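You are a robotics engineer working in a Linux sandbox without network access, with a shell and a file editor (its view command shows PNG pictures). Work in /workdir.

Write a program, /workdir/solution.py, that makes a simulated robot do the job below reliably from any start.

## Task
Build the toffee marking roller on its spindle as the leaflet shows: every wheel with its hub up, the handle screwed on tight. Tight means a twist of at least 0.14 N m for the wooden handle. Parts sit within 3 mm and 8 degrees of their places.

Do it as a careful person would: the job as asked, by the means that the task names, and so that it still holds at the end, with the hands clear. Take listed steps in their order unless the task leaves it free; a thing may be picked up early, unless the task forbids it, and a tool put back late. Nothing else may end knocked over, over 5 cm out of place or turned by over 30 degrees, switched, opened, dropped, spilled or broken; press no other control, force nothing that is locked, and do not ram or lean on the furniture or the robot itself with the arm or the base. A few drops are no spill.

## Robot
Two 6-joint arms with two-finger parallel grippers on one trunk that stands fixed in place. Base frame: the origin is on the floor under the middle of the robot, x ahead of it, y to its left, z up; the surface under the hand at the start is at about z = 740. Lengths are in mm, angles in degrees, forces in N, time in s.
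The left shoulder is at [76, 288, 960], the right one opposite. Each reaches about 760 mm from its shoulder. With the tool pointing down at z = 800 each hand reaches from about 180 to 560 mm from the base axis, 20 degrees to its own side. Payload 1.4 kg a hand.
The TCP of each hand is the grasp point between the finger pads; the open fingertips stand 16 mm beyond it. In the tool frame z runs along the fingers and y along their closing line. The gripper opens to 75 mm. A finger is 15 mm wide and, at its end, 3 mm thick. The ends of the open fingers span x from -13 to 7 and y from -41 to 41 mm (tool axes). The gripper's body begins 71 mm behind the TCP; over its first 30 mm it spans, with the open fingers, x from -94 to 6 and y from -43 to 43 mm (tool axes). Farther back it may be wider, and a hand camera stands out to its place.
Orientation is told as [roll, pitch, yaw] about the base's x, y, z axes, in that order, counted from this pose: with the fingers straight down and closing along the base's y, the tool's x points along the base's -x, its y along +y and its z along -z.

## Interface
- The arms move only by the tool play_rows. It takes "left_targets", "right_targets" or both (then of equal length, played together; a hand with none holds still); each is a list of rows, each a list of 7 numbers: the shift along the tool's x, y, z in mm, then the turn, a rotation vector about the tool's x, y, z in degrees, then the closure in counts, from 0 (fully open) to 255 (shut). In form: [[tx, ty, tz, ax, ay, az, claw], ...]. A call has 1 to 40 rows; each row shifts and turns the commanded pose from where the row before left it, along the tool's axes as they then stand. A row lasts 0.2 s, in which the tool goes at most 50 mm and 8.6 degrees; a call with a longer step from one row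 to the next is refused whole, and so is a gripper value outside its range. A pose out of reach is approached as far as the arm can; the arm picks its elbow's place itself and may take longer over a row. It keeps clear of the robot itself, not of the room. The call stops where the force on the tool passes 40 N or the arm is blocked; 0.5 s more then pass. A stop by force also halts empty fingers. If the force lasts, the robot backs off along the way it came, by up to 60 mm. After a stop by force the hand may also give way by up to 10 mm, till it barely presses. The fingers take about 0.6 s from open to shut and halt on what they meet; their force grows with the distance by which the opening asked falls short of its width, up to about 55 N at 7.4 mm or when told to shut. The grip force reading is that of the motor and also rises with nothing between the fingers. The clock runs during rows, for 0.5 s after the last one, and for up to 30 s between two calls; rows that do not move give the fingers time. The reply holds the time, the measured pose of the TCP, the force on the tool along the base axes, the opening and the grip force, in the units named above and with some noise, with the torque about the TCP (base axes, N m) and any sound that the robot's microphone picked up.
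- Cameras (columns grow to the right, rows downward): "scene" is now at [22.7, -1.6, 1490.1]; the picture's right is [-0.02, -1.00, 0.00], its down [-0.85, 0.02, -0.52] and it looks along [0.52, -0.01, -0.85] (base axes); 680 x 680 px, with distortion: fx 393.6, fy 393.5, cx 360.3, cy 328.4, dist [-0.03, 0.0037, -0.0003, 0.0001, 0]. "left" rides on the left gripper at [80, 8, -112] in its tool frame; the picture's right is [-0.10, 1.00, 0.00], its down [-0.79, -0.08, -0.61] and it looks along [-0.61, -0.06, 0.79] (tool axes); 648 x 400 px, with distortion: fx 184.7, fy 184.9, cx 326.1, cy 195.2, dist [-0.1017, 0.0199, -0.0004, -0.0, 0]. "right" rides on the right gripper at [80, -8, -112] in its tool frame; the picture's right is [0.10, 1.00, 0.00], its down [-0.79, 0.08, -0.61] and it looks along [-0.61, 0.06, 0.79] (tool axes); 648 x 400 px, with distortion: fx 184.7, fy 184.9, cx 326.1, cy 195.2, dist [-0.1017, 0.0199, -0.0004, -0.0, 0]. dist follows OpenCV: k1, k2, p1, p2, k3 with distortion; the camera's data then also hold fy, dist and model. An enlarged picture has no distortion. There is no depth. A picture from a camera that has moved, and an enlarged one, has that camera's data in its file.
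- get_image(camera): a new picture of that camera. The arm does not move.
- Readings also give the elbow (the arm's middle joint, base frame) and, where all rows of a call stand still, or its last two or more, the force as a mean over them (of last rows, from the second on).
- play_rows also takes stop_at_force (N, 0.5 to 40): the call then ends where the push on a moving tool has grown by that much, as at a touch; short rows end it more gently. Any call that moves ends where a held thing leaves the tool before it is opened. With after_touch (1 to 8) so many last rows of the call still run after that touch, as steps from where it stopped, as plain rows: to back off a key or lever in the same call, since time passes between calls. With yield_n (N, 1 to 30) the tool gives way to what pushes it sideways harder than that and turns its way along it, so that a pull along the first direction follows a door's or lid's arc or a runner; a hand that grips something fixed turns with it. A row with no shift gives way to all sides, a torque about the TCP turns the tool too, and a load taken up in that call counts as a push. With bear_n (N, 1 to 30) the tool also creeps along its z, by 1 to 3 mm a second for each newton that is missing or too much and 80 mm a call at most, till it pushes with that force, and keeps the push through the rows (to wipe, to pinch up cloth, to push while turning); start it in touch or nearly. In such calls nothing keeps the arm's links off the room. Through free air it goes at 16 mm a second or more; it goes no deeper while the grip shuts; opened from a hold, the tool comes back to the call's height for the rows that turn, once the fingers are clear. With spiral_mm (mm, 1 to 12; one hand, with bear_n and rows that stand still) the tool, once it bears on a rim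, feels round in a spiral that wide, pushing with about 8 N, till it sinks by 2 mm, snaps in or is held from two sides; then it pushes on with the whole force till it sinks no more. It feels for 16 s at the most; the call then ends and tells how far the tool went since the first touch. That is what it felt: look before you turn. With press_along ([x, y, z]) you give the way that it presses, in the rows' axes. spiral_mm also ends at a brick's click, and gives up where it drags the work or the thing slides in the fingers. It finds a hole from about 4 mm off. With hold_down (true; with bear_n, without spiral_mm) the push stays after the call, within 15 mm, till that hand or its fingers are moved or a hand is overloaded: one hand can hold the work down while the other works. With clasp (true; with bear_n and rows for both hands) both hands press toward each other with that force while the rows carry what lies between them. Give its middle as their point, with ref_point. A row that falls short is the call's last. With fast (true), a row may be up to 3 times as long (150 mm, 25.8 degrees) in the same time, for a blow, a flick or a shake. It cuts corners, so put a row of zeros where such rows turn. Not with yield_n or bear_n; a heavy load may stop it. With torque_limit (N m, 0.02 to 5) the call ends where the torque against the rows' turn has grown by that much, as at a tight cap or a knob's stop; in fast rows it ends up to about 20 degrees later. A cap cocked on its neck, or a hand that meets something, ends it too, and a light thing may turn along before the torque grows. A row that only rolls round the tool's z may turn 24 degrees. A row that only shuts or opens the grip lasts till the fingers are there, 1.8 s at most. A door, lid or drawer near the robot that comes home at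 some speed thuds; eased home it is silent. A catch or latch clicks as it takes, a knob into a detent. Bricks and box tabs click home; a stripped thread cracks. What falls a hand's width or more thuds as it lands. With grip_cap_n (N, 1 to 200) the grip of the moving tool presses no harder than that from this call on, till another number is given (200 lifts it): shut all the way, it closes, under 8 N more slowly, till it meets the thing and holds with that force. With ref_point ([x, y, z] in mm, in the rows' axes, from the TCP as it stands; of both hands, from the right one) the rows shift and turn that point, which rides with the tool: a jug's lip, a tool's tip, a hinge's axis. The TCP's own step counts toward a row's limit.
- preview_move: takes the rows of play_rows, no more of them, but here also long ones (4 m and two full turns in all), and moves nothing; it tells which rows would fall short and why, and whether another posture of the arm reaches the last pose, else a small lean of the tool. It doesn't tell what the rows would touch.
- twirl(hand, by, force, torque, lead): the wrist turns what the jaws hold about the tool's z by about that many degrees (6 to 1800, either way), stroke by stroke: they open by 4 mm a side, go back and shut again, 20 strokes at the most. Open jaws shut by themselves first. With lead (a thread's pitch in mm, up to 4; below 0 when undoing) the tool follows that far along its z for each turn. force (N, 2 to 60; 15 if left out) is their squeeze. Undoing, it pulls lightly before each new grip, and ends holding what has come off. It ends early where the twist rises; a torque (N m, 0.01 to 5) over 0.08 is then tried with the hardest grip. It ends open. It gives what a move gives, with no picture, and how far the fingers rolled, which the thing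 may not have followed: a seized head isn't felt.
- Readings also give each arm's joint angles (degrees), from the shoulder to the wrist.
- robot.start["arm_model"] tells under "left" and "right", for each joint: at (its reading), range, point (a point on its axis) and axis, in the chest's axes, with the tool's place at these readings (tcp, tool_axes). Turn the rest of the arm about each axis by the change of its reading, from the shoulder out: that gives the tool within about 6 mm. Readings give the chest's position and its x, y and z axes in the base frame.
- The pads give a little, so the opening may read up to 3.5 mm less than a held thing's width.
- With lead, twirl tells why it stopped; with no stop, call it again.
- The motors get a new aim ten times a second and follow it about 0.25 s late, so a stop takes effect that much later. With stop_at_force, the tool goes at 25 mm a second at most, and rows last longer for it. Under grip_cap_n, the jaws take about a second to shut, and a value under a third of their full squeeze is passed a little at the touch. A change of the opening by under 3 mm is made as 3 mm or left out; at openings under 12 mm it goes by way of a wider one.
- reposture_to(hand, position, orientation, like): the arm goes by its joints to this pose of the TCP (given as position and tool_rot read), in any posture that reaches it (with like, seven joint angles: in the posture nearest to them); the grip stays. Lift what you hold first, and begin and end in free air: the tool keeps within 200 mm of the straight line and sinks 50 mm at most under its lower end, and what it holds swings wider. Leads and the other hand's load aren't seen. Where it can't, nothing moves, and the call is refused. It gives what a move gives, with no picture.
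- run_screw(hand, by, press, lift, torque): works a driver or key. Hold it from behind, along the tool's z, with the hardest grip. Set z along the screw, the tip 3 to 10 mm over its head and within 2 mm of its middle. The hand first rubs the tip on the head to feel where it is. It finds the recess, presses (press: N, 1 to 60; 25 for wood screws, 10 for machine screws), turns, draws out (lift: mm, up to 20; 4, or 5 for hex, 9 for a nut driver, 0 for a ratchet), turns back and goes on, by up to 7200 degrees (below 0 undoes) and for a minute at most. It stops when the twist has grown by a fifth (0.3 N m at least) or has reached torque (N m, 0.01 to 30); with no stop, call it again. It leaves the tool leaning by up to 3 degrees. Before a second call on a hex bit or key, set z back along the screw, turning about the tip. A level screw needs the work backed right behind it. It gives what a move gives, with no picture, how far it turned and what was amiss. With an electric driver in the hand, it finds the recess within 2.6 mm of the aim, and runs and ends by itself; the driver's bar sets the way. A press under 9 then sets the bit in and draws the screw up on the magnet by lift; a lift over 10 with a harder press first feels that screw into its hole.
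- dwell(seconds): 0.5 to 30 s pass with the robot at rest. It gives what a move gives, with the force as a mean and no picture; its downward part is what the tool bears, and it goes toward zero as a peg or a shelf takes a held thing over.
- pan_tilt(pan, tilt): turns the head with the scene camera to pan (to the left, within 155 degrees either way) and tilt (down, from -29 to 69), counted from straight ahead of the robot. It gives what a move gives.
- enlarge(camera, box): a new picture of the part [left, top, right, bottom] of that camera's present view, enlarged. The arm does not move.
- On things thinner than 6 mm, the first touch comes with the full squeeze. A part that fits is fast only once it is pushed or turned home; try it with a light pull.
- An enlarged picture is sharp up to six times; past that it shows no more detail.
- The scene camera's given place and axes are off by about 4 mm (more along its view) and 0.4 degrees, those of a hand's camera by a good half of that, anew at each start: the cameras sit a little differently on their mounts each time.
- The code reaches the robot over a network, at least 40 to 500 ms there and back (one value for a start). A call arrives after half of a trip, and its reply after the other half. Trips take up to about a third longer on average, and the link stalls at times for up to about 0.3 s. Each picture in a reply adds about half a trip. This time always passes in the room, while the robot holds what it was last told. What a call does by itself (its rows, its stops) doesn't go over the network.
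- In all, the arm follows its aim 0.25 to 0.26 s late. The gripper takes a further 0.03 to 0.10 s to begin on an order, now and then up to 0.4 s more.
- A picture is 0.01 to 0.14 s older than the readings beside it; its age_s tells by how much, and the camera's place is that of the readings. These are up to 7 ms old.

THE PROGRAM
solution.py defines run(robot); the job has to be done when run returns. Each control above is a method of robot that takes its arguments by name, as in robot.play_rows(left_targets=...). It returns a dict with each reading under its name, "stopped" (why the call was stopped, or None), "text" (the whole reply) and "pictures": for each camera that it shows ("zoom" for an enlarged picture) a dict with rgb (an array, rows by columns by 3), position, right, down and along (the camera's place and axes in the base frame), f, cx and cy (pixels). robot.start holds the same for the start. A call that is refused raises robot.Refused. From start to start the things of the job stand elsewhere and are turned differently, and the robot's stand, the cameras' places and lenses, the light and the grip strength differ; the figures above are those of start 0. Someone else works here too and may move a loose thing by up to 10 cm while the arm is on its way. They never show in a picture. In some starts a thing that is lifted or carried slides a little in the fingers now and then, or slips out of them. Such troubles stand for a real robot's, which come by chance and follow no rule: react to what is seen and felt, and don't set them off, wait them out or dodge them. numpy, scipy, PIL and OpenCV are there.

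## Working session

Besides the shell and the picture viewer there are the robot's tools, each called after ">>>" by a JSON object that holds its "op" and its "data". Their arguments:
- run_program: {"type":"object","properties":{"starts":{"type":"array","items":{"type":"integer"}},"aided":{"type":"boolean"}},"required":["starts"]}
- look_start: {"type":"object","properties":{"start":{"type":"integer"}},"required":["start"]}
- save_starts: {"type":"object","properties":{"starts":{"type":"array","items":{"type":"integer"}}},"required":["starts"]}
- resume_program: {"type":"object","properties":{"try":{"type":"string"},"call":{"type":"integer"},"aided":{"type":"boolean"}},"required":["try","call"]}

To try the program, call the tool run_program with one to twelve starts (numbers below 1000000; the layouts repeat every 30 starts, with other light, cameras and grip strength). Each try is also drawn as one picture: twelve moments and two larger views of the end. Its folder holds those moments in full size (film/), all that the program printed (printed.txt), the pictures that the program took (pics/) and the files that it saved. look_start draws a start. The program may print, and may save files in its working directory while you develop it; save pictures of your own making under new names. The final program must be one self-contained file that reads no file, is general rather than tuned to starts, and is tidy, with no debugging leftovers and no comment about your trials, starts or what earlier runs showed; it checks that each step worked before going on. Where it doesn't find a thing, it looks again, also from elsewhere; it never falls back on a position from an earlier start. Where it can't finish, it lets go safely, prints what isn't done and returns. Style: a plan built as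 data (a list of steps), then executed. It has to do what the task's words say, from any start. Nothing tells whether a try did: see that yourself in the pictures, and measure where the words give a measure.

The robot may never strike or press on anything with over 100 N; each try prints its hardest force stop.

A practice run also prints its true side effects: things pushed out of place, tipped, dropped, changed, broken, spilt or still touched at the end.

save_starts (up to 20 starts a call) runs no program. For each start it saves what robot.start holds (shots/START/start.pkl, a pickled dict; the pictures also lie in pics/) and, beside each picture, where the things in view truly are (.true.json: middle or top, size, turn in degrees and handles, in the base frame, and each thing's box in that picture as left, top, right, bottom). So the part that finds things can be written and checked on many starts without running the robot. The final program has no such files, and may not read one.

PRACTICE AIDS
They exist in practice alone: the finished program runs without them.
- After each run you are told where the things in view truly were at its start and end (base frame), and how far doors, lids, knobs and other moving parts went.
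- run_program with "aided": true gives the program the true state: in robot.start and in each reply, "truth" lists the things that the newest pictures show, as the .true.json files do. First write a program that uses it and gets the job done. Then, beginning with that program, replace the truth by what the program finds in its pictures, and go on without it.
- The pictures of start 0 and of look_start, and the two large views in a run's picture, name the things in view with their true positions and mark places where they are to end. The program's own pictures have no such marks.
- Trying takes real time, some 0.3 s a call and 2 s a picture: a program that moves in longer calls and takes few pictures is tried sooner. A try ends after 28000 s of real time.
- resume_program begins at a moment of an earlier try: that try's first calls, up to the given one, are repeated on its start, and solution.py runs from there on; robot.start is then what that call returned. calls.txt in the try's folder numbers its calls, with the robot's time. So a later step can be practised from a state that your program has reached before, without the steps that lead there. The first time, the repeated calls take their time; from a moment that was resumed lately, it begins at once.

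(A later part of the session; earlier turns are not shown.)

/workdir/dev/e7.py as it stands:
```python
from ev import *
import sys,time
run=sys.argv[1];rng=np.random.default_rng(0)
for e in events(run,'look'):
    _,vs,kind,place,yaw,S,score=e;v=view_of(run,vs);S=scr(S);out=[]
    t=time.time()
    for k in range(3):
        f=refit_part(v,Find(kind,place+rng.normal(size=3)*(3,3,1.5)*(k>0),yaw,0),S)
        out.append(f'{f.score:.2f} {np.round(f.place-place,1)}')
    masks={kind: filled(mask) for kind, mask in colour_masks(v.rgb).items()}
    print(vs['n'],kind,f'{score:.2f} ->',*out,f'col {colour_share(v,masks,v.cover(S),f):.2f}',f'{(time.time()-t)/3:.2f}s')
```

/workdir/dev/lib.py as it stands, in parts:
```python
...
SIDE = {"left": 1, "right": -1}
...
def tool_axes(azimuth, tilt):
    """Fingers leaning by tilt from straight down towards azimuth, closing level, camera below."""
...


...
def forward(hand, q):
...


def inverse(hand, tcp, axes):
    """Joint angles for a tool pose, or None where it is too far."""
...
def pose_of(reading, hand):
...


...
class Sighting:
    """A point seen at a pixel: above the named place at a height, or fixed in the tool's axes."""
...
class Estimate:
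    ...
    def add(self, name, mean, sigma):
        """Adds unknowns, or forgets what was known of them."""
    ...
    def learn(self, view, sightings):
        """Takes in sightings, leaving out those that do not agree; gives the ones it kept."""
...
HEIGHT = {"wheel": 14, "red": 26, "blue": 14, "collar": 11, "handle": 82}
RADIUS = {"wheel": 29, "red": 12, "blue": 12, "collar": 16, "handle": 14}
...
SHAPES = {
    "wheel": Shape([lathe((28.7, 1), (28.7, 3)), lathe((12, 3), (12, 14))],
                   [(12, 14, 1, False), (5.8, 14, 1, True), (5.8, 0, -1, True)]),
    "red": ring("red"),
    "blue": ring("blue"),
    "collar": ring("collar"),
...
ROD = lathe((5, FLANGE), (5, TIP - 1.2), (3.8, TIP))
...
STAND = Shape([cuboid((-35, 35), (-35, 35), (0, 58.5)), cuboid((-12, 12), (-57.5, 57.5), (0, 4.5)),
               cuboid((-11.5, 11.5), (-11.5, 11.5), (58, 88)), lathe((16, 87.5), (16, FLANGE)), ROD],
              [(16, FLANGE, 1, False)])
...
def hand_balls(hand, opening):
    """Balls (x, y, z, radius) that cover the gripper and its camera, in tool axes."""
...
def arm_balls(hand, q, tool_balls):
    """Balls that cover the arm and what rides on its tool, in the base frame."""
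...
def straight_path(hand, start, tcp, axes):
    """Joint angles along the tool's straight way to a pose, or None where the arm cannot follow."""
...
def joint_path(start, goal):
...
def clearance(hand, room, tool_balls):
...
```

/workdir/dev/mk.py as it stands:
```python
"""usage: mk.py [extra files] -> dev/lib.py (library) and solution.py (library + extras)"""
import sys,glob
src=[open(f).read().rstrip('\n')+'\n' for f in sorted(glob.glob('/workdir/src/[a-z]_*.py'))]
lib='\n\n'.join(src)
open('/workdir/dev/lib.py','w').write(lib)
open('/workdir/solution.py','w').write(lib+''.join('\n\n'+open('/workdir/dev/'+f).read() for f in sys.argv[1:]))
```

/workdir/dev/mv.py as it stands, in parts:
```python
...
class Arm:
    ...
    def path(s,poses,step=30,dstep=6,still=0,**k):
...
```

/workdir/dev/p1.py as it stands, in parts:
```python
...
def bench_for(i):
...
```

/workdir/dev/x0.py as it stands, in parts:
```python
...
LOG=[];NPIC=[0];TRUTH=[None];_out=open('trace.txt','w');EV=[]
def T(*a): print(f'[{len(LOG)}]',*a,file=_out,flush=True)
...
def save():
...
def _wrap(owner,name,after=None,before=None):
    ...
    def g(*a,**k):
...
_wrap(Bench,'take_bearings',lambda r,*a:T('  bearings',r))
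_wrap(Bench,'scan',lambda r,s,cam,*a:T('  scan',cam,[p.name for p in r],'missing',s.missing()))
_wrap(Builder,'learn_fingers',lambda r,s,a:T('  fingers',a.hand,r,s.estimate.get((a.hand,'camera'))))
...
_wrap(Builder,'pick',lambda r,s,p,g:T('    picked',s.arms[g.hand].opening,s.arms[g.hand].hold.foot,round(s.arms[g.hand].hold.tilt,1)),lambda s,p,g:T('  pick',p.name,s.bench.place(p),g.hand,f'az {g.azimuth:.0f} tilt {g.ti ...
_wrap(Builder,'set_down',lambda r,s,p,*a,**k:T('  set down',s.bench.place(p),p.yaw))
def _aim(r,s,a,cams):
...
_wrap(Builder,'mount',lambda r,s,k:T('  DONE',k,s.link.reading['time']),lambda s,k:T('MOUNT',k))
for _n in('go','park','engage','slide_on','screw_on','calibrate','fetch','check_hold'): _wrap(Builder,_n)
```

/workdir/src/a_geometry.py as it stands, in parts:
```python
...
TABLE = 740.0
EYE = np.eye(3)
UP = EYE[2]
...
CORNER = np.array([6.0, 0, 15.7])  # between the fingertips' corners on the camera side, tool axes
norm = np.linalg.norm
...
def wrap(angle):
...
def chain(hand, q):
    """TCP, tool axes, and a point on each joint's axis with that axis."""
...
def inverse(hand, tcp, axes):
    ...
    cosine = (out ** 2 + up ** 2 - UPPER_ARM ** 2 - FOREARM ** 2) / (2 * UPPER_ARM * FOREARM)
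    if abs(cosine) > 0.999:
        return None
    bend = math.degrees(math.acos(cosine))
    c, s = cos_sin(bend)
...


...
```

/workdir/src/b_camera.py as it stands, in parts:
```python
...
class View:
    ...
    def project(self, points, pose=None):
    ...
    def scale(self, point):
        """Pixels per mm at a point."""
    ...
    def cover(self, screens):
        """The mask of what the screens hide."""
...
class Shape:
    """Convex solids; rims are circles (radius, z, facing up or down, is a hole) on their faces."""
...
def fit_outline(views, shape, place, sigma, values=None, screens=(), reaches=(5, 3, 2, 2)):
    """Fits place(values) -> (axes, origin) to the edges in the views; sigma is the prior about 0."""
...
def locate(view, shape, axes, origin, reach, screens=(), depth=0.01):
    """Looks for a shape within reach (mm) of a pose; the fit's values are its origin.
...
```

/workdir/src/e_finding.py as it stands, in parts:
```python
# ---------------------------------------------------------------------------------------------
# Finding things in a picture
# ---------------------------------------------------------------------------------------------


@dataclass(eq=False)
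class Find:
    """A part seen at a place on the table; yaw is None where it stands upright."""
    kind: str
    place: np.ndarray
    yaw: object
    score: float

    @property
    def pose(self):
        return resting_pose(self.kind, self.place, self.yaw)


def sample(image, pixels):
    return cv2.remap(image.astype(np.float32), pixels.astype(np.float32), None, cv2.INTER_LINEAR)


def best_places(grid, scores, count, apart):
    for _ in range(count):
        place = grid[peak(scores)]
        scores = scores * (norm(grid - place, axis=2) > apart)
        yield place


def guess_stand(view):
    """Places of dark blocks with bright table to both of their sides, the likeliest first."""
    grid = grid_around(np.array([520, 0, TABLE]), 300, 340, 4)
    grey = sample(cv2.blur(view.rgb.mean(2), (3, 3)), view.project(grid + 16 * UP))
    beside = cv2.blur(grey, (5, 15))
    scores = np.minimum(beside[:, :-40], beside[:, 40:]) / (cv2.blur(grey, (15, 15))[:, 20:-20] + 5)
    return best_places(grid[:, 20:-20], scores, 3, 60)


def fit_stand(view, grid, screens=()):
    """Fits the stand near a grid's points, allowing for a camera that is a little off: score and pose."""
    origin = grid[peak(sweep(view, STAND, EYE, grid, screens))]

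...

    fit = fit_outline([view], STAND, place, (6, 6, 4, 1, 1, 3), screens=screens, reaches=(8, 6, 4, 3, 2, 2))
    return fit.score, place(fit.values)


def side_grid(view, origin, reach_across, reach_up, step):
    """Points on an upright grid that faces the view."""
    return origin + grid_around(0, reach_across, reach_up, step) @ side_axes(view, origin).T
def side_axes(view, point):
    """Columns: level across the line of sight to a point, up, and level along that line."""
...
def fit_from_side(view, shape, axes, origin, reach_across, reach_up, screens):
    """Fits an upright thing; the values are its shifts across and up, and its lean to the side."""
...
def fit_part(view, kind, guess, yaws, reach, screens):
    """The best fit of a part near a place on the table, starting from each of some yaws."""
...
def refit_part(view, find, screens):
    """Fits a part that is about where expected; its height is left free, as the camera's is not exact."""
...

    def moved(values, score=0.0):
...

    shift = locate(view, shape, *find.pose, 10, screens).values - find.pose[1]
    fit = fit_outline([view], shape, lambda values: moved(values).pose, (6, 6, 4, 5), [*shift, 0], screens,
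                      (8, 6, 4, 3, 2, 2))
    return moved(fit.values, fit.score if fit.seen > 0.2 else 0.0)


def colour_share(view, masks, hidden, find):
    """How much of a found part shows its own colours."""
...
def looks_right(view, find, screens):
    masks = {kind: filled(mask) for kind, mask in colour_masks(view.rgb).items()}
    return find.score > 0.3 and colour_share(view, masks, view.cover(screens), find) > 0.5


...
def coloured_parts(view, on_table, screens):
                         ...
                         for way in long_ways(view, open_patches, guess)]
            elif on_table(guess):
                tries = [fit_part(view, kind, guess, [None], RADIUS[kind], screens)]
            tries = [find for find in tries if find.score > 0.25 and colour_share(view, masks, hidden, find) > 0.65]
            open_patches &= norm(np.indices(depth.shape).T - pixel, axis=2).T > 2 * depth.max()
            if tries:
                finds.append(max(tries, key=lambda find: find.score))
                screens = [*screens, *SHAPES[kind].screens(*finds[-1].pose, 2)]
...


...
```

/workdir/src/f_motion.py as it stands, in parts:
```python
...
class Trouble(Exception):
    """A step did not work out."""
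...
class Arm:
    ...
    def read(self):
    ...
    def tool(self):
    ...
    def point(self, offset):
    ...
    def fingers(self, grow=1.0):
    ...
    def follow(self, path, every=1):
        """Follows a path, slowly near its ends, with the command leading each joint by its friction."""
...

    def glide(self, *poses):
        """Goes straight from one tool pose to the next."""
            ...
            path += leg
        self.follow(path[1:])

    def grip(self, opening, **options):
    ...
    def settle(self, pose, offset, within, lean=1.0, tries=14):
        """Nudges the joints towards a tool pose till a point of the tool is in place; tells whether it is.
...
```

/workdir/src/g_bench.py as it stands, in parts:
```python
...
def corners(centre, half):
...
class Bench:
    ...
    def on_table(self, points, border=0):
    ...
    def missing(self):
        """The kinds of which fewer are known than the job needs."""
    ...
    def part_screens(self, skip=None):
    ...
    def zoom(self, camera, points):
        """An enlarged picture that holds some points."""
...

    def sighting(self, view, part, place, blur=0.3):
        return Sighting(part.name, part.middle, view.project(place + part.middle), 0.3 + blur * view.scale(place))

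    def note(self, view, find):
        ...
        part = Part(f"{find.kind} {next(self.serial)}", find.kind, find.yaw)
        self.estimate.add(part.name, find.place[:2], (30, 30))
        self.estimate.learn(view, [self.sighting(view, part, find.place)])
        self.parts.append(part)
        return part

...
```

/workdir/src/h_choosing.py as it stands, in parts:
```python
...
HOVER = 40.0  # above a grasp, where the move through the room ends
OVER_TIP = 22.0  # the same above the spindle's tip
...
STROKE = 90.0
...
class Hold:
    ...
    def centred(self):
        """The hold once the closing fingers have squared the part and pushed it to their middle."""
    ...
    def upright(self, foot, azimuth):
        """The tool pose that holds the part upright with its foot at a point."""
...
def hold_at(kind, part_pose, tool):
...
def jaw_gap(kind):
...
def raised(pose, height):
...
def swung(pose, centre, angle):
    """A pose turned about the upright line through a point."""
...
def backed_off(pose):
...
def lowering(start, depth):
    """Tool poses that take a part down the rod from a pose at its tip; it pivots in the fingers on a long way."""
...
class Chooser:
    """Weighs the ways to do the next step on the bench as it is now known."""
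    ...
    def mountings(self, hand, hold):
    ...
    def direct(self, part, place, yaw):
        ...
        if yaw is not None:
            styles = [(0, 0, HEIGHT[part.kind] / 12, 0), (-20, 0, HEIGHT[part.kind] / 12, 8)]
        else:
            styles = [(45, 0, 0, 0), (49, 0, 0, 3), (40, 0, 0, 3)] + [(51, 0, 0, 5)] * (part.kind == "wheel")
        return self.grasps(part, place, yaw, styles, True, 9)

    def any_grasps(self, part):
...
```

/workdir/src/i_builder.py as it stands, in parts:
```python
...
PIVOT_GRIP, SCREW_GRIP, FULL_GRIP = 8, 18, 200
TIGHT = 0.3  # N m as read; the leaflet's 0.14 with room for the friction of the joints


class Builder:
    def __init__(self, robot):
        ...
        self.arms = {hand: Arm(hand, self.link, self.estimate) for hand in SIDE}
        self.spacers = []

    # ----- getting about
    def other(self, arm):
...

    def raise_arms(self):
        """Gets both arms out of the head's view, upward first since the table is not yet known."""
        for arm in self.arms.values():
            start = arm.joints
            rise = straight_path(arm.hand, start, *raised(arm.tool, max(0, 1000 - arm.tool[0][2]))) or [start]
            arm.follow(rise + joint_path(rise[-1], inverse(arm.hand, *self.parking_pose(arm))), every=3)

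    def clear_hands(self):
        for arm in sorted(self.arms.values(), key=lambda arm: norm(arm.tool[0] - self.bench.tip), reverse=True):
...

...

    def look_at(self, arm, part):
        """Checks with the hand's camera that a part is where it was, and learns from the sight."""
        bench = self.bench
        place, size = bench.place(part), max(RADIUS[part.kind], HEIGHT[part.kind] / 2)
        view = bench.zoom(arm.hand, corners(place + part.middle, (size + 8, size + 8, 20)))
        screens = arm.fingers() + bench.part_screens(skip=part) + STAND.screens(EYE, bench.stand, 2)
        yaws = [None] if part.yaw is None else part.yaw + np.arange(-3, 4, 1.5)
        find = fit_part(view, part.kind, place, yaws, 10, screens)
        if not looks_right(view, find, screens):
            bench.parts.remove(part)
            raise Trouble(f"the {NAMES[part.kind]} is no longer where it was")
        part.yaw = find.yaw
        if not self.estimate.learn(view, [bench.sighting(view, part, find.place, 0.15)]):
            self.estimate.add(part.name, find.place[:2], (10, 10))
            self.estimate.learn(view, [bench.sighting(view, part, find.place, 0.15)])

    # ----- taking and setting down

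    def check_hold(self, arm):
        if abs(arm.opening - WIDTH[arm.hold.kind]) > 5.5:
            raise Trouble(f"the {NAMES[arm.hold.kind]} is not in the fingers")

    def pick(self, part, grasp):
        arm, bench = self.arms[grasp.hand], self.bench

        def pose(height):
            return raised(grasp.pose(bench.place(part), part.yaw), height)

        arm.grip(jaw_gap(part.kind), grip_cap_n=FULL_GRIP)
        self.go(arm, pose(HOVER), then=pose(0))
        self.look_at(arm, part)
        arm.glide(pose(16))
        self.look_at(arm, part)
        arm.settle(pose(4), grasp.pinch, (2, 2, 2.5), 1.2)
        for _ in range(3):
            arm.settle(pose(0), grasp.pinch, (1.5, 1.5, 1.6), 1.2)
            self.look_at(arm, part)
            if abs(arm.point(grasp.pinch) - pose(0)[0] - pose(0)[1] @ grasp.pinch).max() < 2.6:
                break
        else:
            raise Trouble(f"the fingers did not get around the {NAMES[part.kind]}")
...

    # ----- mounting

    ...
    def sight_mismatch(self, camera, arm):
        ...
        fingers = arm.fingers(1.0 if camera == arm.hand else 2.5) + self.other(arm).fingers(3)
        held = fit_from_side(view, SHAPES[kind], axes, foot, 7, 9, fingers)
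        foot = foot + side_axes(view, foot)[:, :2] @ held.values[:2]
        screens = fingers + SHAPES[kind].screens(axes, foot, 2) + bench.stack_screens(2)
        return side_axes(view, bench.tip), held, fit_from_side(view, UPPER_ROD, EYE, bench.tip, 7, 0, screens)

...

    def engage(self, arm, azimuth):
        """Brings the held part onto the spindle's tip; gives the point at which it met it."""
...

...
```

View /workdir/pics/m.png

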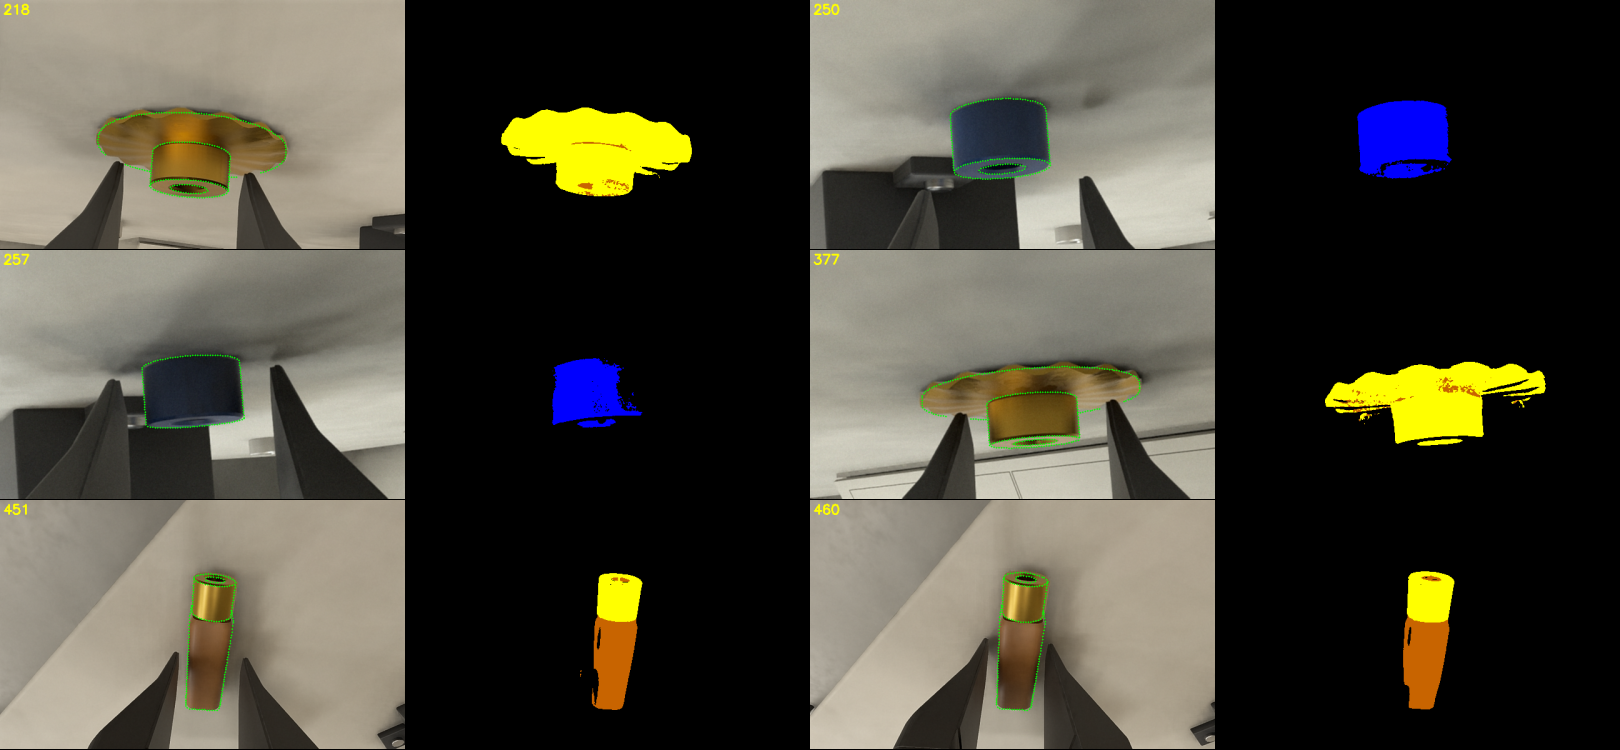

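```bash
cd /workdir/src; python3 - <<'E'
import re
def sub(f,a,b,n=1):
    s=open(f).read();assert s.count(a)>=1,(f,a);open(f,'w').write(s.replace(a,b) if n==0 else s.replace(a,b,n))
# geometry
sub('a_geometry.py','''    if abs(cosine) > 0.999:
        return None
    bend = math.degrees(math.acos(cosine))''','''    if abs(cosine) > 1.02:
        return None
    bend = math.degrees(math.acos(np.clip(cosine, -1, 1)))''')
sub('b_camera.py','''    return fit



def grid''','''    return fit


def grid''')
# finding
sub('e_finding.py','''    shift = locate(view, shape, *find.pose, 10, screens).values - find.pose[1]
    fit = fit_outline([view], shape, lambda values: moved(values).pose, (6, 6, 4, 5), [*shift, 0], screens,
                      (8, 6, 4, 3, 2, 2))
    return moved(fit.values, fit.score if fit.seen > 0.2 else 0.0)
''','''    axes, foot = find.pose
    seen = locate(view, shape, axes, foot, 10, screens).values
    fits = [fit_outline([view], shape, lambda values: moved(values).pose, (6, 6, 4, 5),
                        [*(seen - foot + farther * (seen - view.position)), 0], screens, (8, 6, 4, 3, 2, 2))
            for farther in (0, -0.035, 0.035)]
    fit = max(fits, key=lambda fit: fit.score - 0.004 * norm(fit.values[:3]))
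    return moved(fit.values, fit.score if fit.seen > 0.2 else 0.0)
''')
sub('e_finding.py','''    return find.score > 0.3 and colour_share(view, masks, view.cover(screens), find) > 0.5''',
'''    return find.score > 0.3 and find.score + 0.4 * colour_share(view, masks, view.cover(screens), find) > 0.6''')
sub('e_finding.py','''            elif on_table(guess):
                tries = [fit_part(view, kind, guess, [None], RADIUS[kind], screens)]
''','''            elif on_table(guess):
                tries = [fit_part(view, kind, guess, [None], RADIUS[kind], screens)]
                if kind != "wheel" and tries[0].score < 0.7:
                    lying = fit_part(view, kind, guess, np.arange(0, 180, 12), RADIUS[kind], screens)
                    tries.append(replace(lying, score=lying.score - 0.08))
''')
# bench
sub('g_bench.py','''    def sighting(self, view, part, place, blur=0.3):
        return Sighting(part.name, part.middle, view.project(place + part.middle), 0.3 + blur * view.scale(place))
''','''    def learn_part(self, view, part, place, afresh=False):
        """Takes in where both flanks of a part are seen; a place that does not agree is learnt afresh."""
        if afresh:
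            self.estimate.add(part.name, place[:2], (30, 30))
        flanks = [part.middle + side * side_axes(view, place)[:, 0] for side in (-12, 12)]
        sightings = [Sighting(part.name, flank, view.project(place + flank), 0.6 + 0.25 * view.scale(place))
                     for flank in flanks]
        if not self.estimate.learn(view, sightings) and not afresh:
            self.learn_part(view, part, place, afresh=True)
''')
sub('g_bench.py','''        self.estimate.add(part.name, find.place[:2], (30, 30))
        self.estimate.learn(view, [self.sighting(view, part, find.place)])
''','''        self.learn_part(view, part, find.place, afresh=True)
''')
sub('h_choosing.py','''            styles = [(0, 0, HEIGHT[part.kind] / 12, 0), (-20, 0, HEIGHT[part.kind] / 12, 8)]''',
'''            styles = [(tilt, 0, HEIGHT[part.kind] / 12, -0.4 * tilt) for tilt in (0, -20, -30)]''')
sub('h_choosing.py','''        return self.grasps(part, place, yaw, styles, True, 9)''','''        return self.grasps(part, place, yaw, styles, to_mount=True, least_gap=9)''')

s=open('i_builder.py').read()
s=s.replace('''TIGHT = 0.3  # N m as read; the leaflet's 0.14 with room for the friction of the joints
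''','''TIGHT = 0.3  # N m as read: the 0.14 that is asked, with room for the friction of the joints


@dataclass
class Errand:
    """A part that has left the table: how it was taken and held, and how it was brought to the spindle."""
    part: Part
    grasp: Grasp
    hold: Hold
    azimuth: float = None
    aim: np.ndarray = None
''')
s=s.replace("        self.spacers = []\n","        self.spacers, self.errand, self.tried = [], None, []\n")
a=s.index("    def look_at(self");b=s.index("    # ----- mounting")
s=s[:a]+'''    def look_at(self, arm, part):
        """Checks with the hand's camera that a part is where it was, and learns from the sight."""
        bench = self.bench
        place, size = bench.place(part), max(RADIUS[part.kind], HEIGHT[part.kind] / 2)
        view = bench.zoom(arm.hand, corners(place + part.middle, (size + 8, size + 8, 20)))
        screens = arm.fingers() + bench.part_screens(skip=part) + STAND.screens(EYE, bench.stand, 2)
        find = refit_part(view, Find(part.kind, place, part.yaw, 0.0), screens)
        if not looks_right(view, find, screens):
            bench.parts.remove(part)
            raise Trouble(f"the {NAMES[part.kind]} is no longer where it was")
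        part.yaw = find.yaw
        bench.learn_part(view, part, find.place)

    # ----- taking and setting down

    def untried(self, ways, what):
        """The best of some ways (merit, hand, azimuth, anything), shunning those like the ones already tried."""
        def merit(way):
            return way[0] - 15 * sum((what, way[1]) == old[:2] and abs(wrap(way[2] - old[2])) < 15 for old in self.tried)

        best = max(ways, key=merit)
        self.tried.append((what, *best[1:3]))
        return best

    @staticmethod
    def grips(arm, kind):
        return abs(arm.opening - WIDTH[kind]) < 5.5

    def check_grip(self, arm, kind):
        if not self.grips(arm, kind):
            raise Trouble(f"the {NAMES[kind]} is not in the fingers")

    def pick(self, part, grasp):
        arm, bench = self.arms[grasp.hand], self.bench

        def pose(height):
            return raised(grasp.pose(bench.place(part), part.yaw), height)

        arm.grip(jaw_gap(part.kind), grip_cap_n=FULL_GRIP)
        self.go(arm, pose(HOVER), then=pose(0))
        self.look_at(arm, part)
        arm.glide(pose(16))
        self.look_at(arm, part)
        arm.settle(pose(4), grasp.pinch, (2, 2, 2.5), 1.2)
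        for _ in range(3):
            arm.settle(pose(0), grasp.pinch, (1.5, 1.5, 1.6), 1.2)
            self.look_at(arm, part)
            if abs(arm.point(grasp.pinch) - pose(0)[0] - pose(0)[1] @ grasp.pinch).max() < 2.6:
                break
        else:
            raise Trouble(f"the fingers did not get around the {NAMES[part.kind]}")
        arm.grip(0)
        hold = grasp.hold(bench.place(part), part.yaw) if grasp.lean else hold_at(part.kind, bench.pose(part), arm.tool)
        bench.parts.remove(part)
        self.check_grip(arm, part.kind)
        arm.hold = hold.centred()
        self.errand = Errand(part, grasp, arm.hold)
        arm.glide(raised(arm.tool, HOVER))
        self.check_grip(arm, part.kind)

    def set_down(self, arm, to_mount):
        """Puts the held part on a free spot of the table."""
        part = self.errand.part
        way = Chooser(self.bench).setting_down(part, self.errand.grasp, to_mount)
        if way is None:
            raise Trouble(f"there is no free spot for the {NAMES[part.kind]}")
        spot, yaw, there = way
        pose = there.pose(spot, yaw)
        self.go(arm, raised(pose, HOVER), then=pose)
        arm.glide(raised(pose, 10))
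        arm.settle(raised(pose, 1.5), there.pinch, (4, 4, 1.6), 1.5, 8)
        self.let_go(arm, 50)
        self.errand = None
        arm.glide(raised(arm.tool, HOVER))
        self.survey()

    @staticmethod
    def let_go(arm, opening):
        arm.hold = None
        arm.grip(opening, grip_cap_n=FULL_GRIP)

    def fetch(self, kind):
        """Takes a part so that it can be mounted, moving it to a better place first if need be; gives the arm."""
        bench = self.bench
        for _ in range(3):
            if not any(part.kind == kind for part in bench.parts):
                self.survey()
                self.search()
            chooser, parts = Chooser(bench), [part for part in bench.parts if part.kind == kind]
            if not parts:
                raise Trouble(f"no {NAMES[kind]} was found")
            direct = [(part, grasp) for part in parts for grasp in chooser.direct(part, bench.place(part), part.yaw)]
            ways = direct or [(part, grasp) for part in parts for grasp in chooser.any_grasps(part)]
            if not ways:
                raise Trouble(f"no hand gets at the {NAMES[kind]}")
            *_, part, grasp = self.untried([(grasp.merit, grasp.hand, grasp.azimuth, part, grasp)
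                                            for part, grasp in ways], "grasp")
            self.pick(part, grasp)
            if direct:
                return self.arms[grasp.hand]
            self.set_down(self.arms[grasp.hand], to_mount=True)
        raise Trouble(f"the {NAMES[kind]} could not be brought within reach")

'''+s[b:]
s=s.replace("held = fit_from_side(view, SHAPES[kind], axes, foot, 7, 9, fingers)","held = fit_from_side(view, SHAPES[kind], axes, foot, 7 if camera == arm.hand else 12, 9, fingers)")
s=s.replace("EYE, bench.tip, 7, 0, screens)","EYE, bench.tip, 9, 0, screens)")
a=s.index("    def engage(self")
s=s[:a]+'''    def engage(self, arm):
        """Brings the held part onto the spindle's tip."""
        errand, kind, tip = self.errand, arm.hold.kind, self.bench.tip
        ways = [(merit, arm.hand, azimuth) for merit, azimuth in Chooser(self.bench).mountings(arm.hand, arm.hold)]
        if not ways:
            self.set_down(arm, to_mount=True)
            raise Trouble(f"the {NAMES[kind]} cannot be mounted as it was held")
        azimuth = self.untried(ways, "mounting")[2]
        errand.azimuth, errand.aim = azimuth, tip
        self.go(arm, arm.hold.upright(tip + OVER_TIP * UP, azimuth))
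        cameras = self.post_watcher(arm, azimuth)
        self.check_grip(arm, kind)
        aim = self.find_aim(arm, cameras)
        arm.glide(arm.hold.upright(aim + 10 * UP, azimuth))
        for _ in range(4):
            arm.settle(arm.hold.upright(aim + 6 * UP, azimuth), arm.hold.foot, (0.7, 0.7, 2))
            aim = self.find_aim(arm, cameras)
            if norm((arm.point(arm.hold.foot) - aim)[:2]) < 1.2:
                break
        else:
            raise Trouble(f"the {NAMES[kind]} did not line up with the rod")
        errand.hold, errand.aim = arm.hold, aim
        arm.settle(arm.hold.upright(aim - 5 * UP, azimuth), arm.hold.foot, (1, 1, 3), tries=4)
        self.check_grip(arm, kind)

    def seen_on_spindle(self, arm, kind, slack=0):
        """Whether a hand's camera shows a part on the next seat of the spindle, or up to slack above it."""
        bench = self.bench
        foot, reach = bench.stand + (bench.seat + slack / 2) * UP, RADIUS[kind] + 8
        view = bench.zoom(arm.hand, corners(foot + HEIGHT[kind] / 2 * UP, (reach, reach, HEIGHT[kind] / 2 + 12)))
        screens = arm.fingers(2) + Shape([ROD]).screens(EYE, bench.stand)
        fit = fit_from_side(view, SHAPES[kind], EYE, foot, 7, 10 + slack / 2, screens)
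        return fit.score > 0.3 and abs(fit.values[1]) < 5 + slack / 2

    def landed(self, arm, kind):
        """Whether a part that left the fingers is on the spindle; if it is not, it has to be on the table."""
        seat = self.bench.stand + self.bench.seat * UP
        for looker in (arm, self.other(arm)) if self.errand.aim is not None else ():
            if pose := Chooser(self.bench).vantage(looker.hand, seat, 50, self.gap(looker), lambda azimuth: 0):
                looker.grip(75)
                self.go(looker, pose)
                if self.seen_on_spindle(looker, kind, slack=12 * (kind == "handle")):
                    return True
        self.survey()
        self.search()
        if kind in self.bench.missing():
            raise Trouble(f"the {NAMES[kind]} is lost")
        return False

    def slide_on(self, arm):
        """Takes the part down the rod and lets it go just above its seat."""
        errand, kind = self.errand, arm.hold.kind
        first, *rest = lowering(arm.hold.upright(errand.aim, errand.azimuth), Chooser(self.bench).depth)
        arm.glide(first)
        if arm.tool[0][2] > first[0][2] + 10:
            raise Trouble(f"the {NAMES[kind]} did not go down the rod")
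        arm.hold = None
        if rest:
            arm.grip(0, grip_cap_n=PIVOT_GRIP)
            arm.glide(*rest)
        self.let_go(arm, 50)
        arm.glide(backed_off(arm.tool))
        if not self.seen_on_spindle(arm, kind):
            raise Trouble(f"the {NAMES[kind]} is not seen on its seat")

    def screw_on(self, arm):
        """Screws the handle on stroke by stroke, with a grip so light that it cams open when it is tight."""
        hold, aim = self.errand.hold, self.errand.aim
        start = hold.upright(aim - 12 * UP, self.errand.azimuth)
        self.park(self.other(arm))
        if not arm.hold:
            arm.grip(55)
            self.go(arm, backed_off(start))
        arm.glide(start)
        arm.hold, start = None, raised(start, arm.tool[0][2] - start[0][2])
        for _ in range(32):
            arm.grip(0, grip_cap_n=SCREW_GRIP)
            closed = arm.opening
            if closed < 15:
                raise Trouble("the handle is not in the fingers")
            for angle in np.arange(30, STROKE + 1, 30):
                arm.glide(*[swung(start, aim, back - angle) for back in (20, 10, 0)], every=2)
                closed = min(closed, arm.opening)
                if arm.opening > closed + 1.5 and abs(self.link.reading[arm.hand + "_ft_torque"][2]) > TIGHT:
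                    self.let_go(arm, 55)
                    arm.glide(backed_off(arm.tool))
                    if not self.seen_on_spindle(arm, "handle"):
                        raise Trouble("the handle is not seen down on the collar")
                    return
            arm.grip(48)
            arm.glide(*[swung(start, aim, -angle) for angle in np.arange(STROKE - 10, -1, -10)], every=2)
        raise Trouble("the handle did not get tight")

    def mount(self, kind):
        """Puts a part on the spindle, going on from wherever an earlier attempt has left it."""
        arm = self.errand and self.arms[self.errand.grasp.hand]
        if not arm or arm.hold or not self.landed(arm, kind):
            if not (arm and arm.hold):
                self.errand = None
                arm = self.fetch(kind)
            self.engage(arm)
            if kind != "handle":
                self.slide_on(arm)
        if kind == "handle":
            self.screw_on(arm)
        self.bench.stack.append(kind)
        self.errand, self.tried = None, []

    # ----- after a trouble

    def get_clear(self, arm):
        """Takes a hand that was interrupted into free air; it keeps a part that it still carries."""
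        if not (arm.hold and self.grips(arm, arm.hold.kind)):
            self.let_go(arm, max(arm.opening, 37 if arm.tool[0][2] < TABLE + 60 else 55))
        x, y, z = arm.point(arm.hold.foot if arm.hold else CORNER) - self.bench.tip
        if math.hypot(x, y) < 35 and z < 80:
            arm.glide(raised(arm.tool, max(OVER_TIP - z, 0)) if arm.hold else backed_off(arm.tool))
        elif arm.tool[0][2] < TABLE + 50:
            arm.glide(raised(arm.tool, HOVER))

    def recover(self):
        """Frees the hands and, unless a part is on its way, looks over the table again."""
        if self.bench.leaflet is not None:
            for arm in self.arms.values():
                self.get_clear(arm)
            if not self.errand:
                self.survey()

    def withdraw(self):
        """Puts down what is held and takes the hands away."""
        if self.bench.leaflet is not None:
            for arm in self.arms.values():
                if arm.hold:
                    self.set_down(arm, to_mount=False)
            self.clear_hands()
'''
open('i_builder.py','w').write(s)
sub('f_motion.py','def glide(self, *poses):','def glide(self, *poses, every=1):')
sub('f_motion.py','self.follow(path[1:])','self.follow(path[1:], every)')
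open('j_main.py','w').write('''# ---------------------------------------------------------------------------------------------
# The plan
# ---------------------------------------------------------------------------------------------

ATTEMPTS = 6


@dataclass
class Step:
    text: str
    skill: object
    arguments: tuple = ()


PREPARATION = [
    Step("raise the arms", Builder.raise_arms),
    Step("find the stand and read the leaflet", Builder.find_stand_and_leaflet),
    Step("find the parts", Builder.survey),
    Step("calibrate the left arm", Builder.calibrate, ("left",)),
    Step("calibrate the right arm", Builder.calibrate, ("right",)),
    Step("look for hidden parts", Builder.search),
]
WITHDRAWAL = Step("take the hands away", Builder.withdraw)


def assembly(spacers):
    """The leaflet's steps: wheels with its spacers between them, then the collar and the handle."""
    kinds = ["wheel", *itertools.chain(*[(spacer, "wheel") for spacer in spacers]), "collar"]
    return [*[Step(f"slide on a {NAMES[kind]}", Builder.mount, (kind,)) for kind in kinds],
            Step("screw the handle on tight", Builder.mount, ("handle",))]


def attempt(skill, *arguments):
    """Runs a skill and tells whether it worked."""
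    try:
        skill(*arguments)
    except (Trouble, ArithmeticError, ValueError, TypeError, cv2.error) as trouble:
        print("Trouble:", trouble)
        return False
    return True


def execute(builder, steps):
    """Does the steps in order, recovering between attempts; gives those that are not done."""
    for index, step in enumerate(steps):
        for _ in range(ATTEMPTS):
            if attempt(step.skill, builder, *step.arguments):
                break
            attempt(builder.recover)
        else:
            return steps[index:]
    return []


def run(robot):
    builder = Builder(robot)
    undone = execute(builder, PREPARATION)
    if undone:
        undone.append(Step("build the roller", None))
    else:
        undone = execute(builder, assembly(builder.spacers))
    undone += execute(builder, [WITHDRAWAL])
    print("Not done: " + "; ".join(step.text for step in undone) if undone else "The roller is built.")
''')
E
cd ../dev; python3 - <<'E'
s=open('x0.py').read()
s=s.replace("'fetch','check_hold'","'fetch','landed','recover','withdraw'")
s=s.replace("_wrap(Builder,'set_down',lambda r,s,p,*a,**k:T('  set down',s.bench.place(p),p.yaw))","_wrap(Builder,'set_down',None,lambda s,a,**k:T('  set down',k))\n_wrap(Chooser,'setting_down',lambda r,*a:T('    spot',r))\n_wrap(Builder,'seen_on_spindle',lambda r,*a,**k:T('    seated',r))\n_wrap(Builder,'get_clear',None,lambda s,a:T('  get_clear',a.hand,a.opening,a.tool[0]-s.bench.stand,bool(a.hold)))")
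s=s.replace("_wrap(Bench,'scan',lambda r,s,cam,*a:T('  scan',cam,[p.name for p in r],'missing',s.missing()))","_wrap(Bench,'scan',lambda r,s,cam,*a:T('  scan',cam,[p.name+('' if p.yaw is None else '~') for p in r],'missing',s.missing()))")
s+='''
def attempt(skill,*a):
    try: skill(*a)
    except Exception as e:
        if not isinstance(e,Trouble): T(traceback.format_exc());print('BUG',repr(e))
        else: T('TROUBLE',e);print(f'[{len(LOG)}]',str(e)[:110])
        save();return False
    save();return True
'''
open('x0.py','w').write(s)
E
python3 mk.py x0.py; python3 e7.py 019_start0 | awk '{print $1,$2,$3,$5,$6,$7,$8,$9,$10,$11,$12,$13,$14,$15,$16,$17,$18,$19,$20}' | cut -c1-110; sed -n 1,60p p1.py
```

```text
44 wheel 0.41 0.47 [-3.3 -5.6 3.3] 0.48 [-3.4 -5.8 3.5] 0.44 [-2.6 -3.8 2. ] col 0.98 0.12s
46 wheel 0.38 0.46 [-2.3 -5.2 1.8] 0.46 [-2.3 -5.2 1.8] 0.46 [-2.3 -5.2 1.8] col 0.97 0.12s 
55 wheel 0.39 0.51 [-1.3 -4. 1.7] 0.51 [-1.4 -4. 1.7] 0.51 [-1.3 -4. 1.7] col 0.97 0.13s 
86 red 0.37 0.60 [-1.7 -1.5 1.4] 0.60 [-1.7 -1.6 1.4] 0.60 [-1.7 -1.5 1.4] col 0.98 0.12s 
88 red 0.36 0.56 [-2.4 -1.5 1.9] 0.56 [-2.4 -1.5 1.9] 0.56 [-2.4 -1.5 1.9] col 0.96 0.12s 
95 red 0.41 0.44 [ 8. 4.3 -1. ] 0.44 [ 8.3 4.5 -1.1] 0.41 [-2.6 -1.6 0.4] col
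124 wheel 0.42 0.54 [-1.8 -1.9 1.2] 0.54 [-1.8 -1.9 1.2] 0.54 [-1.9 -1.9 1.2] col 0.93 0.10s 
126 wheel 0.45 0.46 [ 0.4 0.5 -0.3] 0.47 [ 0.5 0.6 -0.3] 0.49 [-3.1 -3.9 1.3] col 0.90
134 wheel 0.48 0.54 [-3.5 -3.8 1.2] 0.54 [-3.4 -3.7 1.1] 0.53 [-3. -3.3 0.9] col 0.97 0.11s 
166 blue 0.56 0.60 [ 0.6 0.4 -0.4] 0.60 [ 0.6 0.4 -0.4] 0.60 [ 0.6 0.4 -0.4] col
168 blue 0.51 0.52 [ 0.9 0.6 -0.6] 0.52 [ 0.8 0.6 -0.6] 0.52 [ 0.9 0.6 -0.6] col
181 blue 0.61 0.61 [-3.5 -2.7 1. ] 0.61 [-3.5 -2.7 1. ] 0.61 [-3.5 -2.8 1. ] col
207 wheel 0.44 0.55 [-2. -1.3 1.3] 0.55 [-2. -1.3 1.3] 0.55 [-2. -1.3 1.3] col 0.94 0.09s 
209 wheel 0.51 0.57 [-0.2 -0. 0.1] 0.57 [-0.1 -0. 0.1] 0.57 [-0.2 -0. 0.1] col 0.97 0.10s 
218 wheel 0.45 0.62 [0.4 0.3 1.2] 0.46 [-3.5 -2. 1.7] 0.61 [0.5 0.3 1.2] col 0.94 0.11s 
248 blue 0.35 0.48 [-3. 6.3 2.4] 0.47 [-3.2 6.6 2.5] 0.48 [-3.1 6.4 2.4] col 0.93 0.09s 
250 blue 0.57 0.68 [-1.8 3.1 0.7] 0.68 [-1.8 3.1 0.7] 0.68 [-1.8 3.1 0.7] col 0.82 0.09s 
257 blue 0.40 0.77 [-2.6 5.7 1.3] 0.77 [-2.6 5.7 1.3] 0.77 [-2.6 5.7 1.3] col 0.49 0.07s 
280 wheel 0.50 0.50 [ 0.8 -0.1 -0.4] 0.50 [ 0.8 -0.1 -0.4] 0.50 [ 1.3 -0. -0.6] col
282 wheel 0.37 0.40 [-0.2 0. -0.3] 0.53 [ 3.9 -0.5 -0.7] 0.53 [ 3.9 -0.5 -0.7] col 0.93
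288 wheel 0.52 0.58 [-1.6 0.4 0.3] 0.58 [-1.6 0.4 0.3] 0.58 [-1.6 0.4 0.3] col 0.85 0.11s 
316 red 0.39 0.60 [-1.1 -1.7 1.2] 0.60 [-1.1 -1.7 1.2] 0.60 [-1.1 -1.7 1.2] col 0.97 0.08s 
318 red 0.37 0.62 [-2. -2.9 1.6] 0.61 [-2. -2.9 1.6] 0.61 [-2. -2.9 1.6] col 0.96 0.10s 
326 red 0.41 0.76 [0.3 0.4 1.8] 0.76 [0.4 0.4 1.8] 0.76 [0.3 0.4 1.8] col 0.96 0.09s 
362 wheel 0.43 0.47 [ 1.9 -0.8 -0.4] 0.47 [ 2.3 -1. -0.6] 0.49 [-1.9 0.8 0.8] col 0.93
364 wheel 0.55 0.54 [-0. 0. 0.] 0.54 [ 0. -0. -0.] 0.54 [-0.2 0.1 0.1] col 0.92 0.09s
377 wheel 0.42 0.62 [ 0.8 -0.3 0.8] 0.62 [ 0.8 -0.3 0.8] 0.62 [ 0.8 -0.4 0.8] col
405 collar 0.46 0.56 [ 2. 0.5 -0.9] 0.56 [ 2. 0.5 -0.9] 0.56 [ 2. 0.5 -0.9] col
407 collar 0.56 0.58 [ 0.4 0.1 -0.2] 0.54 [ 4.6 0.7 -1.4] 0.58 [ 0.4 0.1 -0.2] col
414 collar 0.65 0.67 [ 0.7 0.2 -0.2] 0.67 [ 0.8 0.2 -0.2] 0.67 [ 0.7 0.2 -0.2] col
449 handle 0.54 0.66 [ 1. -1.4 -3.4] 0.66 [ 1. -1.4 -3.4] 0.66 [ 1. -1.4 -3.4] col
451 handle 0.56 0.68 [ 1.5 -1. -3.1] 0.68 [ 1.6 -1. -3.2] 0.68 [ 1.5 -1. -3.2] col
460 handle 0.57 0.66 [ 1.4 -1. -2.5] 0.66 [ 1.4 -1. -2.5] 0.66 [ 1.4 -1. -2.5] col
from off import *
import time,sys
class L: pass
def bench_for(i):
    r=start(i);l=L();l.reading=r;e=Estimate(r);b=Bench(l,e);T=truth(i)
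    S=[t['centre'][:2] for t in T if t['kind']=='spindle'] or [[530,-50]];e.add('spindle',S[0],[1,1])
    b.leaflet=rot_z(0)@LEAFLET_LEAN,b.stand+(215,160,0)
    for j,t in enumerate(T):
        if t['kind'] in HEIGHT:
            p=Part(f"{t['kind']} {j}",t['kind'],t['yaw']+180 if t['kind']=='handle' else None);e.add(p.name,t['centre'][:2],[1,1]);b.parts.append(p)
    return b
ORDER='wheel red wheel blue wheel blue wheel red wheel collar handle'.split()
if __name__=='__main__':
  for i in map(int,sys.argv[1:]) if sys.argv[1:] else range(30):
    b=bench_for(i);out=[];t=time.time()
    for k in ORDER:
        c=Chooser(b);P=[p for p in b.parts if p.kind==k]
        if not P: out.append('none');b.stack.append(k);continue
        W=sorted([(w,p) for p in P for w in c.direct(p,b.place(p),p.yaw)],key=lambda w:-w[0].merit)
        if W:
            w,p=W[0];b.parts.remove(p)
            if w.merit<32: out.append(f'{k[0]}:{w.hand[0]}{w.tilt}:{w.merit:.0f}')
        else:
            W=sorted([(w,p) for p in P for w in c.any_grasps(p)],key=lambda w:-w[0].merit)
            if not W: out.append(f'IMPOSSIBLE {k} {b.place(P[0])}');b.parts.remove(P[0])
            else:
                w,p=W[0];s=c.setting_down(p,w,True);g=clearance(w.hand,b.room(p,False),hand_balls(w.hand,37))(inverse(w.hand,*w.pose(b.place(p),p.yaw)))
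                out.append(f'[F {k[0]} {w.hand[0]}{w.tilt},{w.lean},{w.along}:{w.merit:.0f} g{g:.0f} {b.place(p)[:2].astype(int)}->{s and s[0][:2].astype(int)}]');b.parts.remove(p)
        b.stack.append(k)
    print(i,b.stand[:2].astype(int),*out,f'{time.time()-t:.0f}s',flush=True)
```

```bash
cd /workdir/dev; cat > p3.py <<'E'
from p1 import *
for i in range(30):
    b=bench_for(i);r=start(i);out=[];Q={h:inverse(h,*pose_of(r,h)) for h in SIDE}
    room=b.room()
    for h in SIDE:
        q0=Q[h];tool=forward(h,q0);o='left' if h=='right' else 'right'
        rise=straight_path(h,q0,*raised(tool,max(0,1000-tool[0][2])))
        goal=inverse(h,np.array([260,230*SIDE[h],1230]),tool_axes(0,65))
        path=(rise or [q0]);path=path+joint_path(path[-1],goal)
        tb=hand_balls(h,75);g=clearance(h,room,tb);th=arm_balls(o,Q[o],hand_balls(o,75))
        def ap(q):
            a=arm_balls(h,q,tb);return (cdist(a[:,:3],th[:,:3])-a[:,3:]-th[:,3]).min()
        out.append(f'{h} {tool[0].astype(int)} rise {rise is not None} g0 {g(q0):.0f} min {min(map(g,path)):.0f} arm {min(map(ap,path)):.0f}');Q[h]=goal
    print(i,*out)
E
python3 p3.py
```

```text
0 left [ 244  121 1030] rise True g0 113 min 100 arm 307 right [ 398 -303  883] rise False g0 103 min 103 arm 291
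1 left [400 302 883] rise False g0 33 min 33 arm 385 right [ 398 -305  882] rise False g0 115 min 115 arm 291
2 left [ 249  106 1031] rise True g0 115 min 99 arm 292 right [ 397 -301  883] rise False g0 112 min 112 arm 291
3 left [ 240  127 1031] rise True g0 123 min 96 arm 315 right [ 393 -303  884] rise False g0 113 min 113 arm 291
4 left [ 247  112 1031] rise True g0 115 min 100 arm 351 right [ 271 -452 1026] rise True g0 154 min 148 arm 319
5 left [ 290  164 1029] rise True g0 122 min 64 arm 355 right [ 397 -301  882] rise False g0 118 min 118 arm 291
6 left [ 285  174 1030] rise True g0 103 min 103 arm 362 right [ 398 -303  883] rise False g0 111 min 111 arm 291
7 left [ 247  112 1031] rise True g0 114 min 100 arm 354 right [ 254 -474 1030] rise True g0 148 min 148 arm 319
8 left [ 278  191 1030] rise True g0 158 min 133 arm 372 right [ 399 -300  882] rise False g0 88 min 88 arm 292
9 left [ 277  186 1030] rise True g0 111 min 46 arm 370 right [ 398 -304  883] rise False g0 101 min 101 arm 291
10 left [ 281  184 1030] rise True g0 123 min 96 arm 146 right [ 253 -106 1029] rise True g0 121 min 120 arm 219
11 left [ 303  253 1029] rise True g0 103 min 64 arm 392 right [ 399 -300  883] rise False g0 119 min 119 arm 291
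12 left [ 244  117 1030] rise True g0 114 min 100 arm 304 right [ 399 -304  883] rise False g0 128 min 128 arm 291
13 left [ 296  259 1030] rise True g0 160 min 133 arm 394 right [ 398 -301  882] rise False g0 89 min 89 arm 291
14 left [ 275  188 1031] rise True g0 109 min 46 arm 371 right [ 399 -303  883] rise False g0 102 min 102 arm 291
15 left [ 281  179 1031] rise True g0 123 min 96 arm 364 right [ 398 -295  882] rise False g0 127 min 127 arm 290
16 left [ 290  171 1030] rise True g0 170 min 148 arm 359 right [ 399 -301  883] rise False g0 102 min 102 arm 291
17 left [ 241  118 1031] rise True g0 114 min 100 arm 300 right [ 398 -301  882] rise False g0 127 min 127 arm 291
18 left [ 249  112 1030] rise True g0 94 min 63 arm 91 right [ 240 -125 1031] rise True g0 123 min 123 arm 235
19 left [ 315  244 1028] rise True g0 156 min 108 arm 391 right [ 399 -306  883] rise False g0 64 min 64 arm 292
20 left [ 293  161 1030] rise True g0 127 min 96 arm 409 right [ 271 -460 1022] rise True g0 151 min 148 arm 319
21 left [ 296  266 1030] rise True g0 102 min 64 arm 398 right [ 399 -303  882] rise False g0 108 min 108 arm 292
22 left [ 292  272 1030] rise True g0 100 min 46 arm 398 right [ 398 -303  883] rise False g0 102 min 102 arm 291
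23 left [ 251  107 1031] rise True g0 115 min 99 arm 347 right [ 273 -449 1025] rise True g0 155 min 148 arm 319
24 left [ 312  240 1030] rise True g0 156 min 108 arm 390 right [ 398 -300  882] rise False g0 68 min 68 arm 292
25 left [ 280  181 1030] rise True g0 104 min 103 arm 367 right [ 398 -306  882] rise False g0 101 min 101 arm 292
26 left [ 246  127 1031] rise True g0 125 min 96 arm 362 right [ 276 -444 1025] rise True g0 157 min 148 arm 319
27 left [ 313  242 1029] rise True g0 161 min 133 arm 389 right [ 398 -301  883] rise False g0 90 min 90 arm 291
28 left [ 243  118 1033] rise True g0 113 min 100 arm 307 right [ 399 -303  883] rise False g0 106 min 106 arm 291
29 left [ 308  300 1025] rise True g0 35 min 35 arm 440 right [ 260 -460 1030] rise True g0 150 min 148 arm 319
```

```bash
cd /workdir/src; python3 - <<'E'
s=open('i_builder.py').read()
a=s.index("    def raise_arms");b=s.index("    def clear_hands")
s=s[:a]+'''    def raise_arms(self):
        """Gets both arms up and out of the head's view."""
        for arm in self.arms.values():
            arm.follow(joint_path(arm.joints, inverse(arm.hand, *self.parking_pose(arm))), every=3)

'''+s[b:]
open('i_builder.py','w').write(s)
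E
cd ../dev; python3 mk.py x0.py; python3 -c "import lib"
```

```text
(no output)
```

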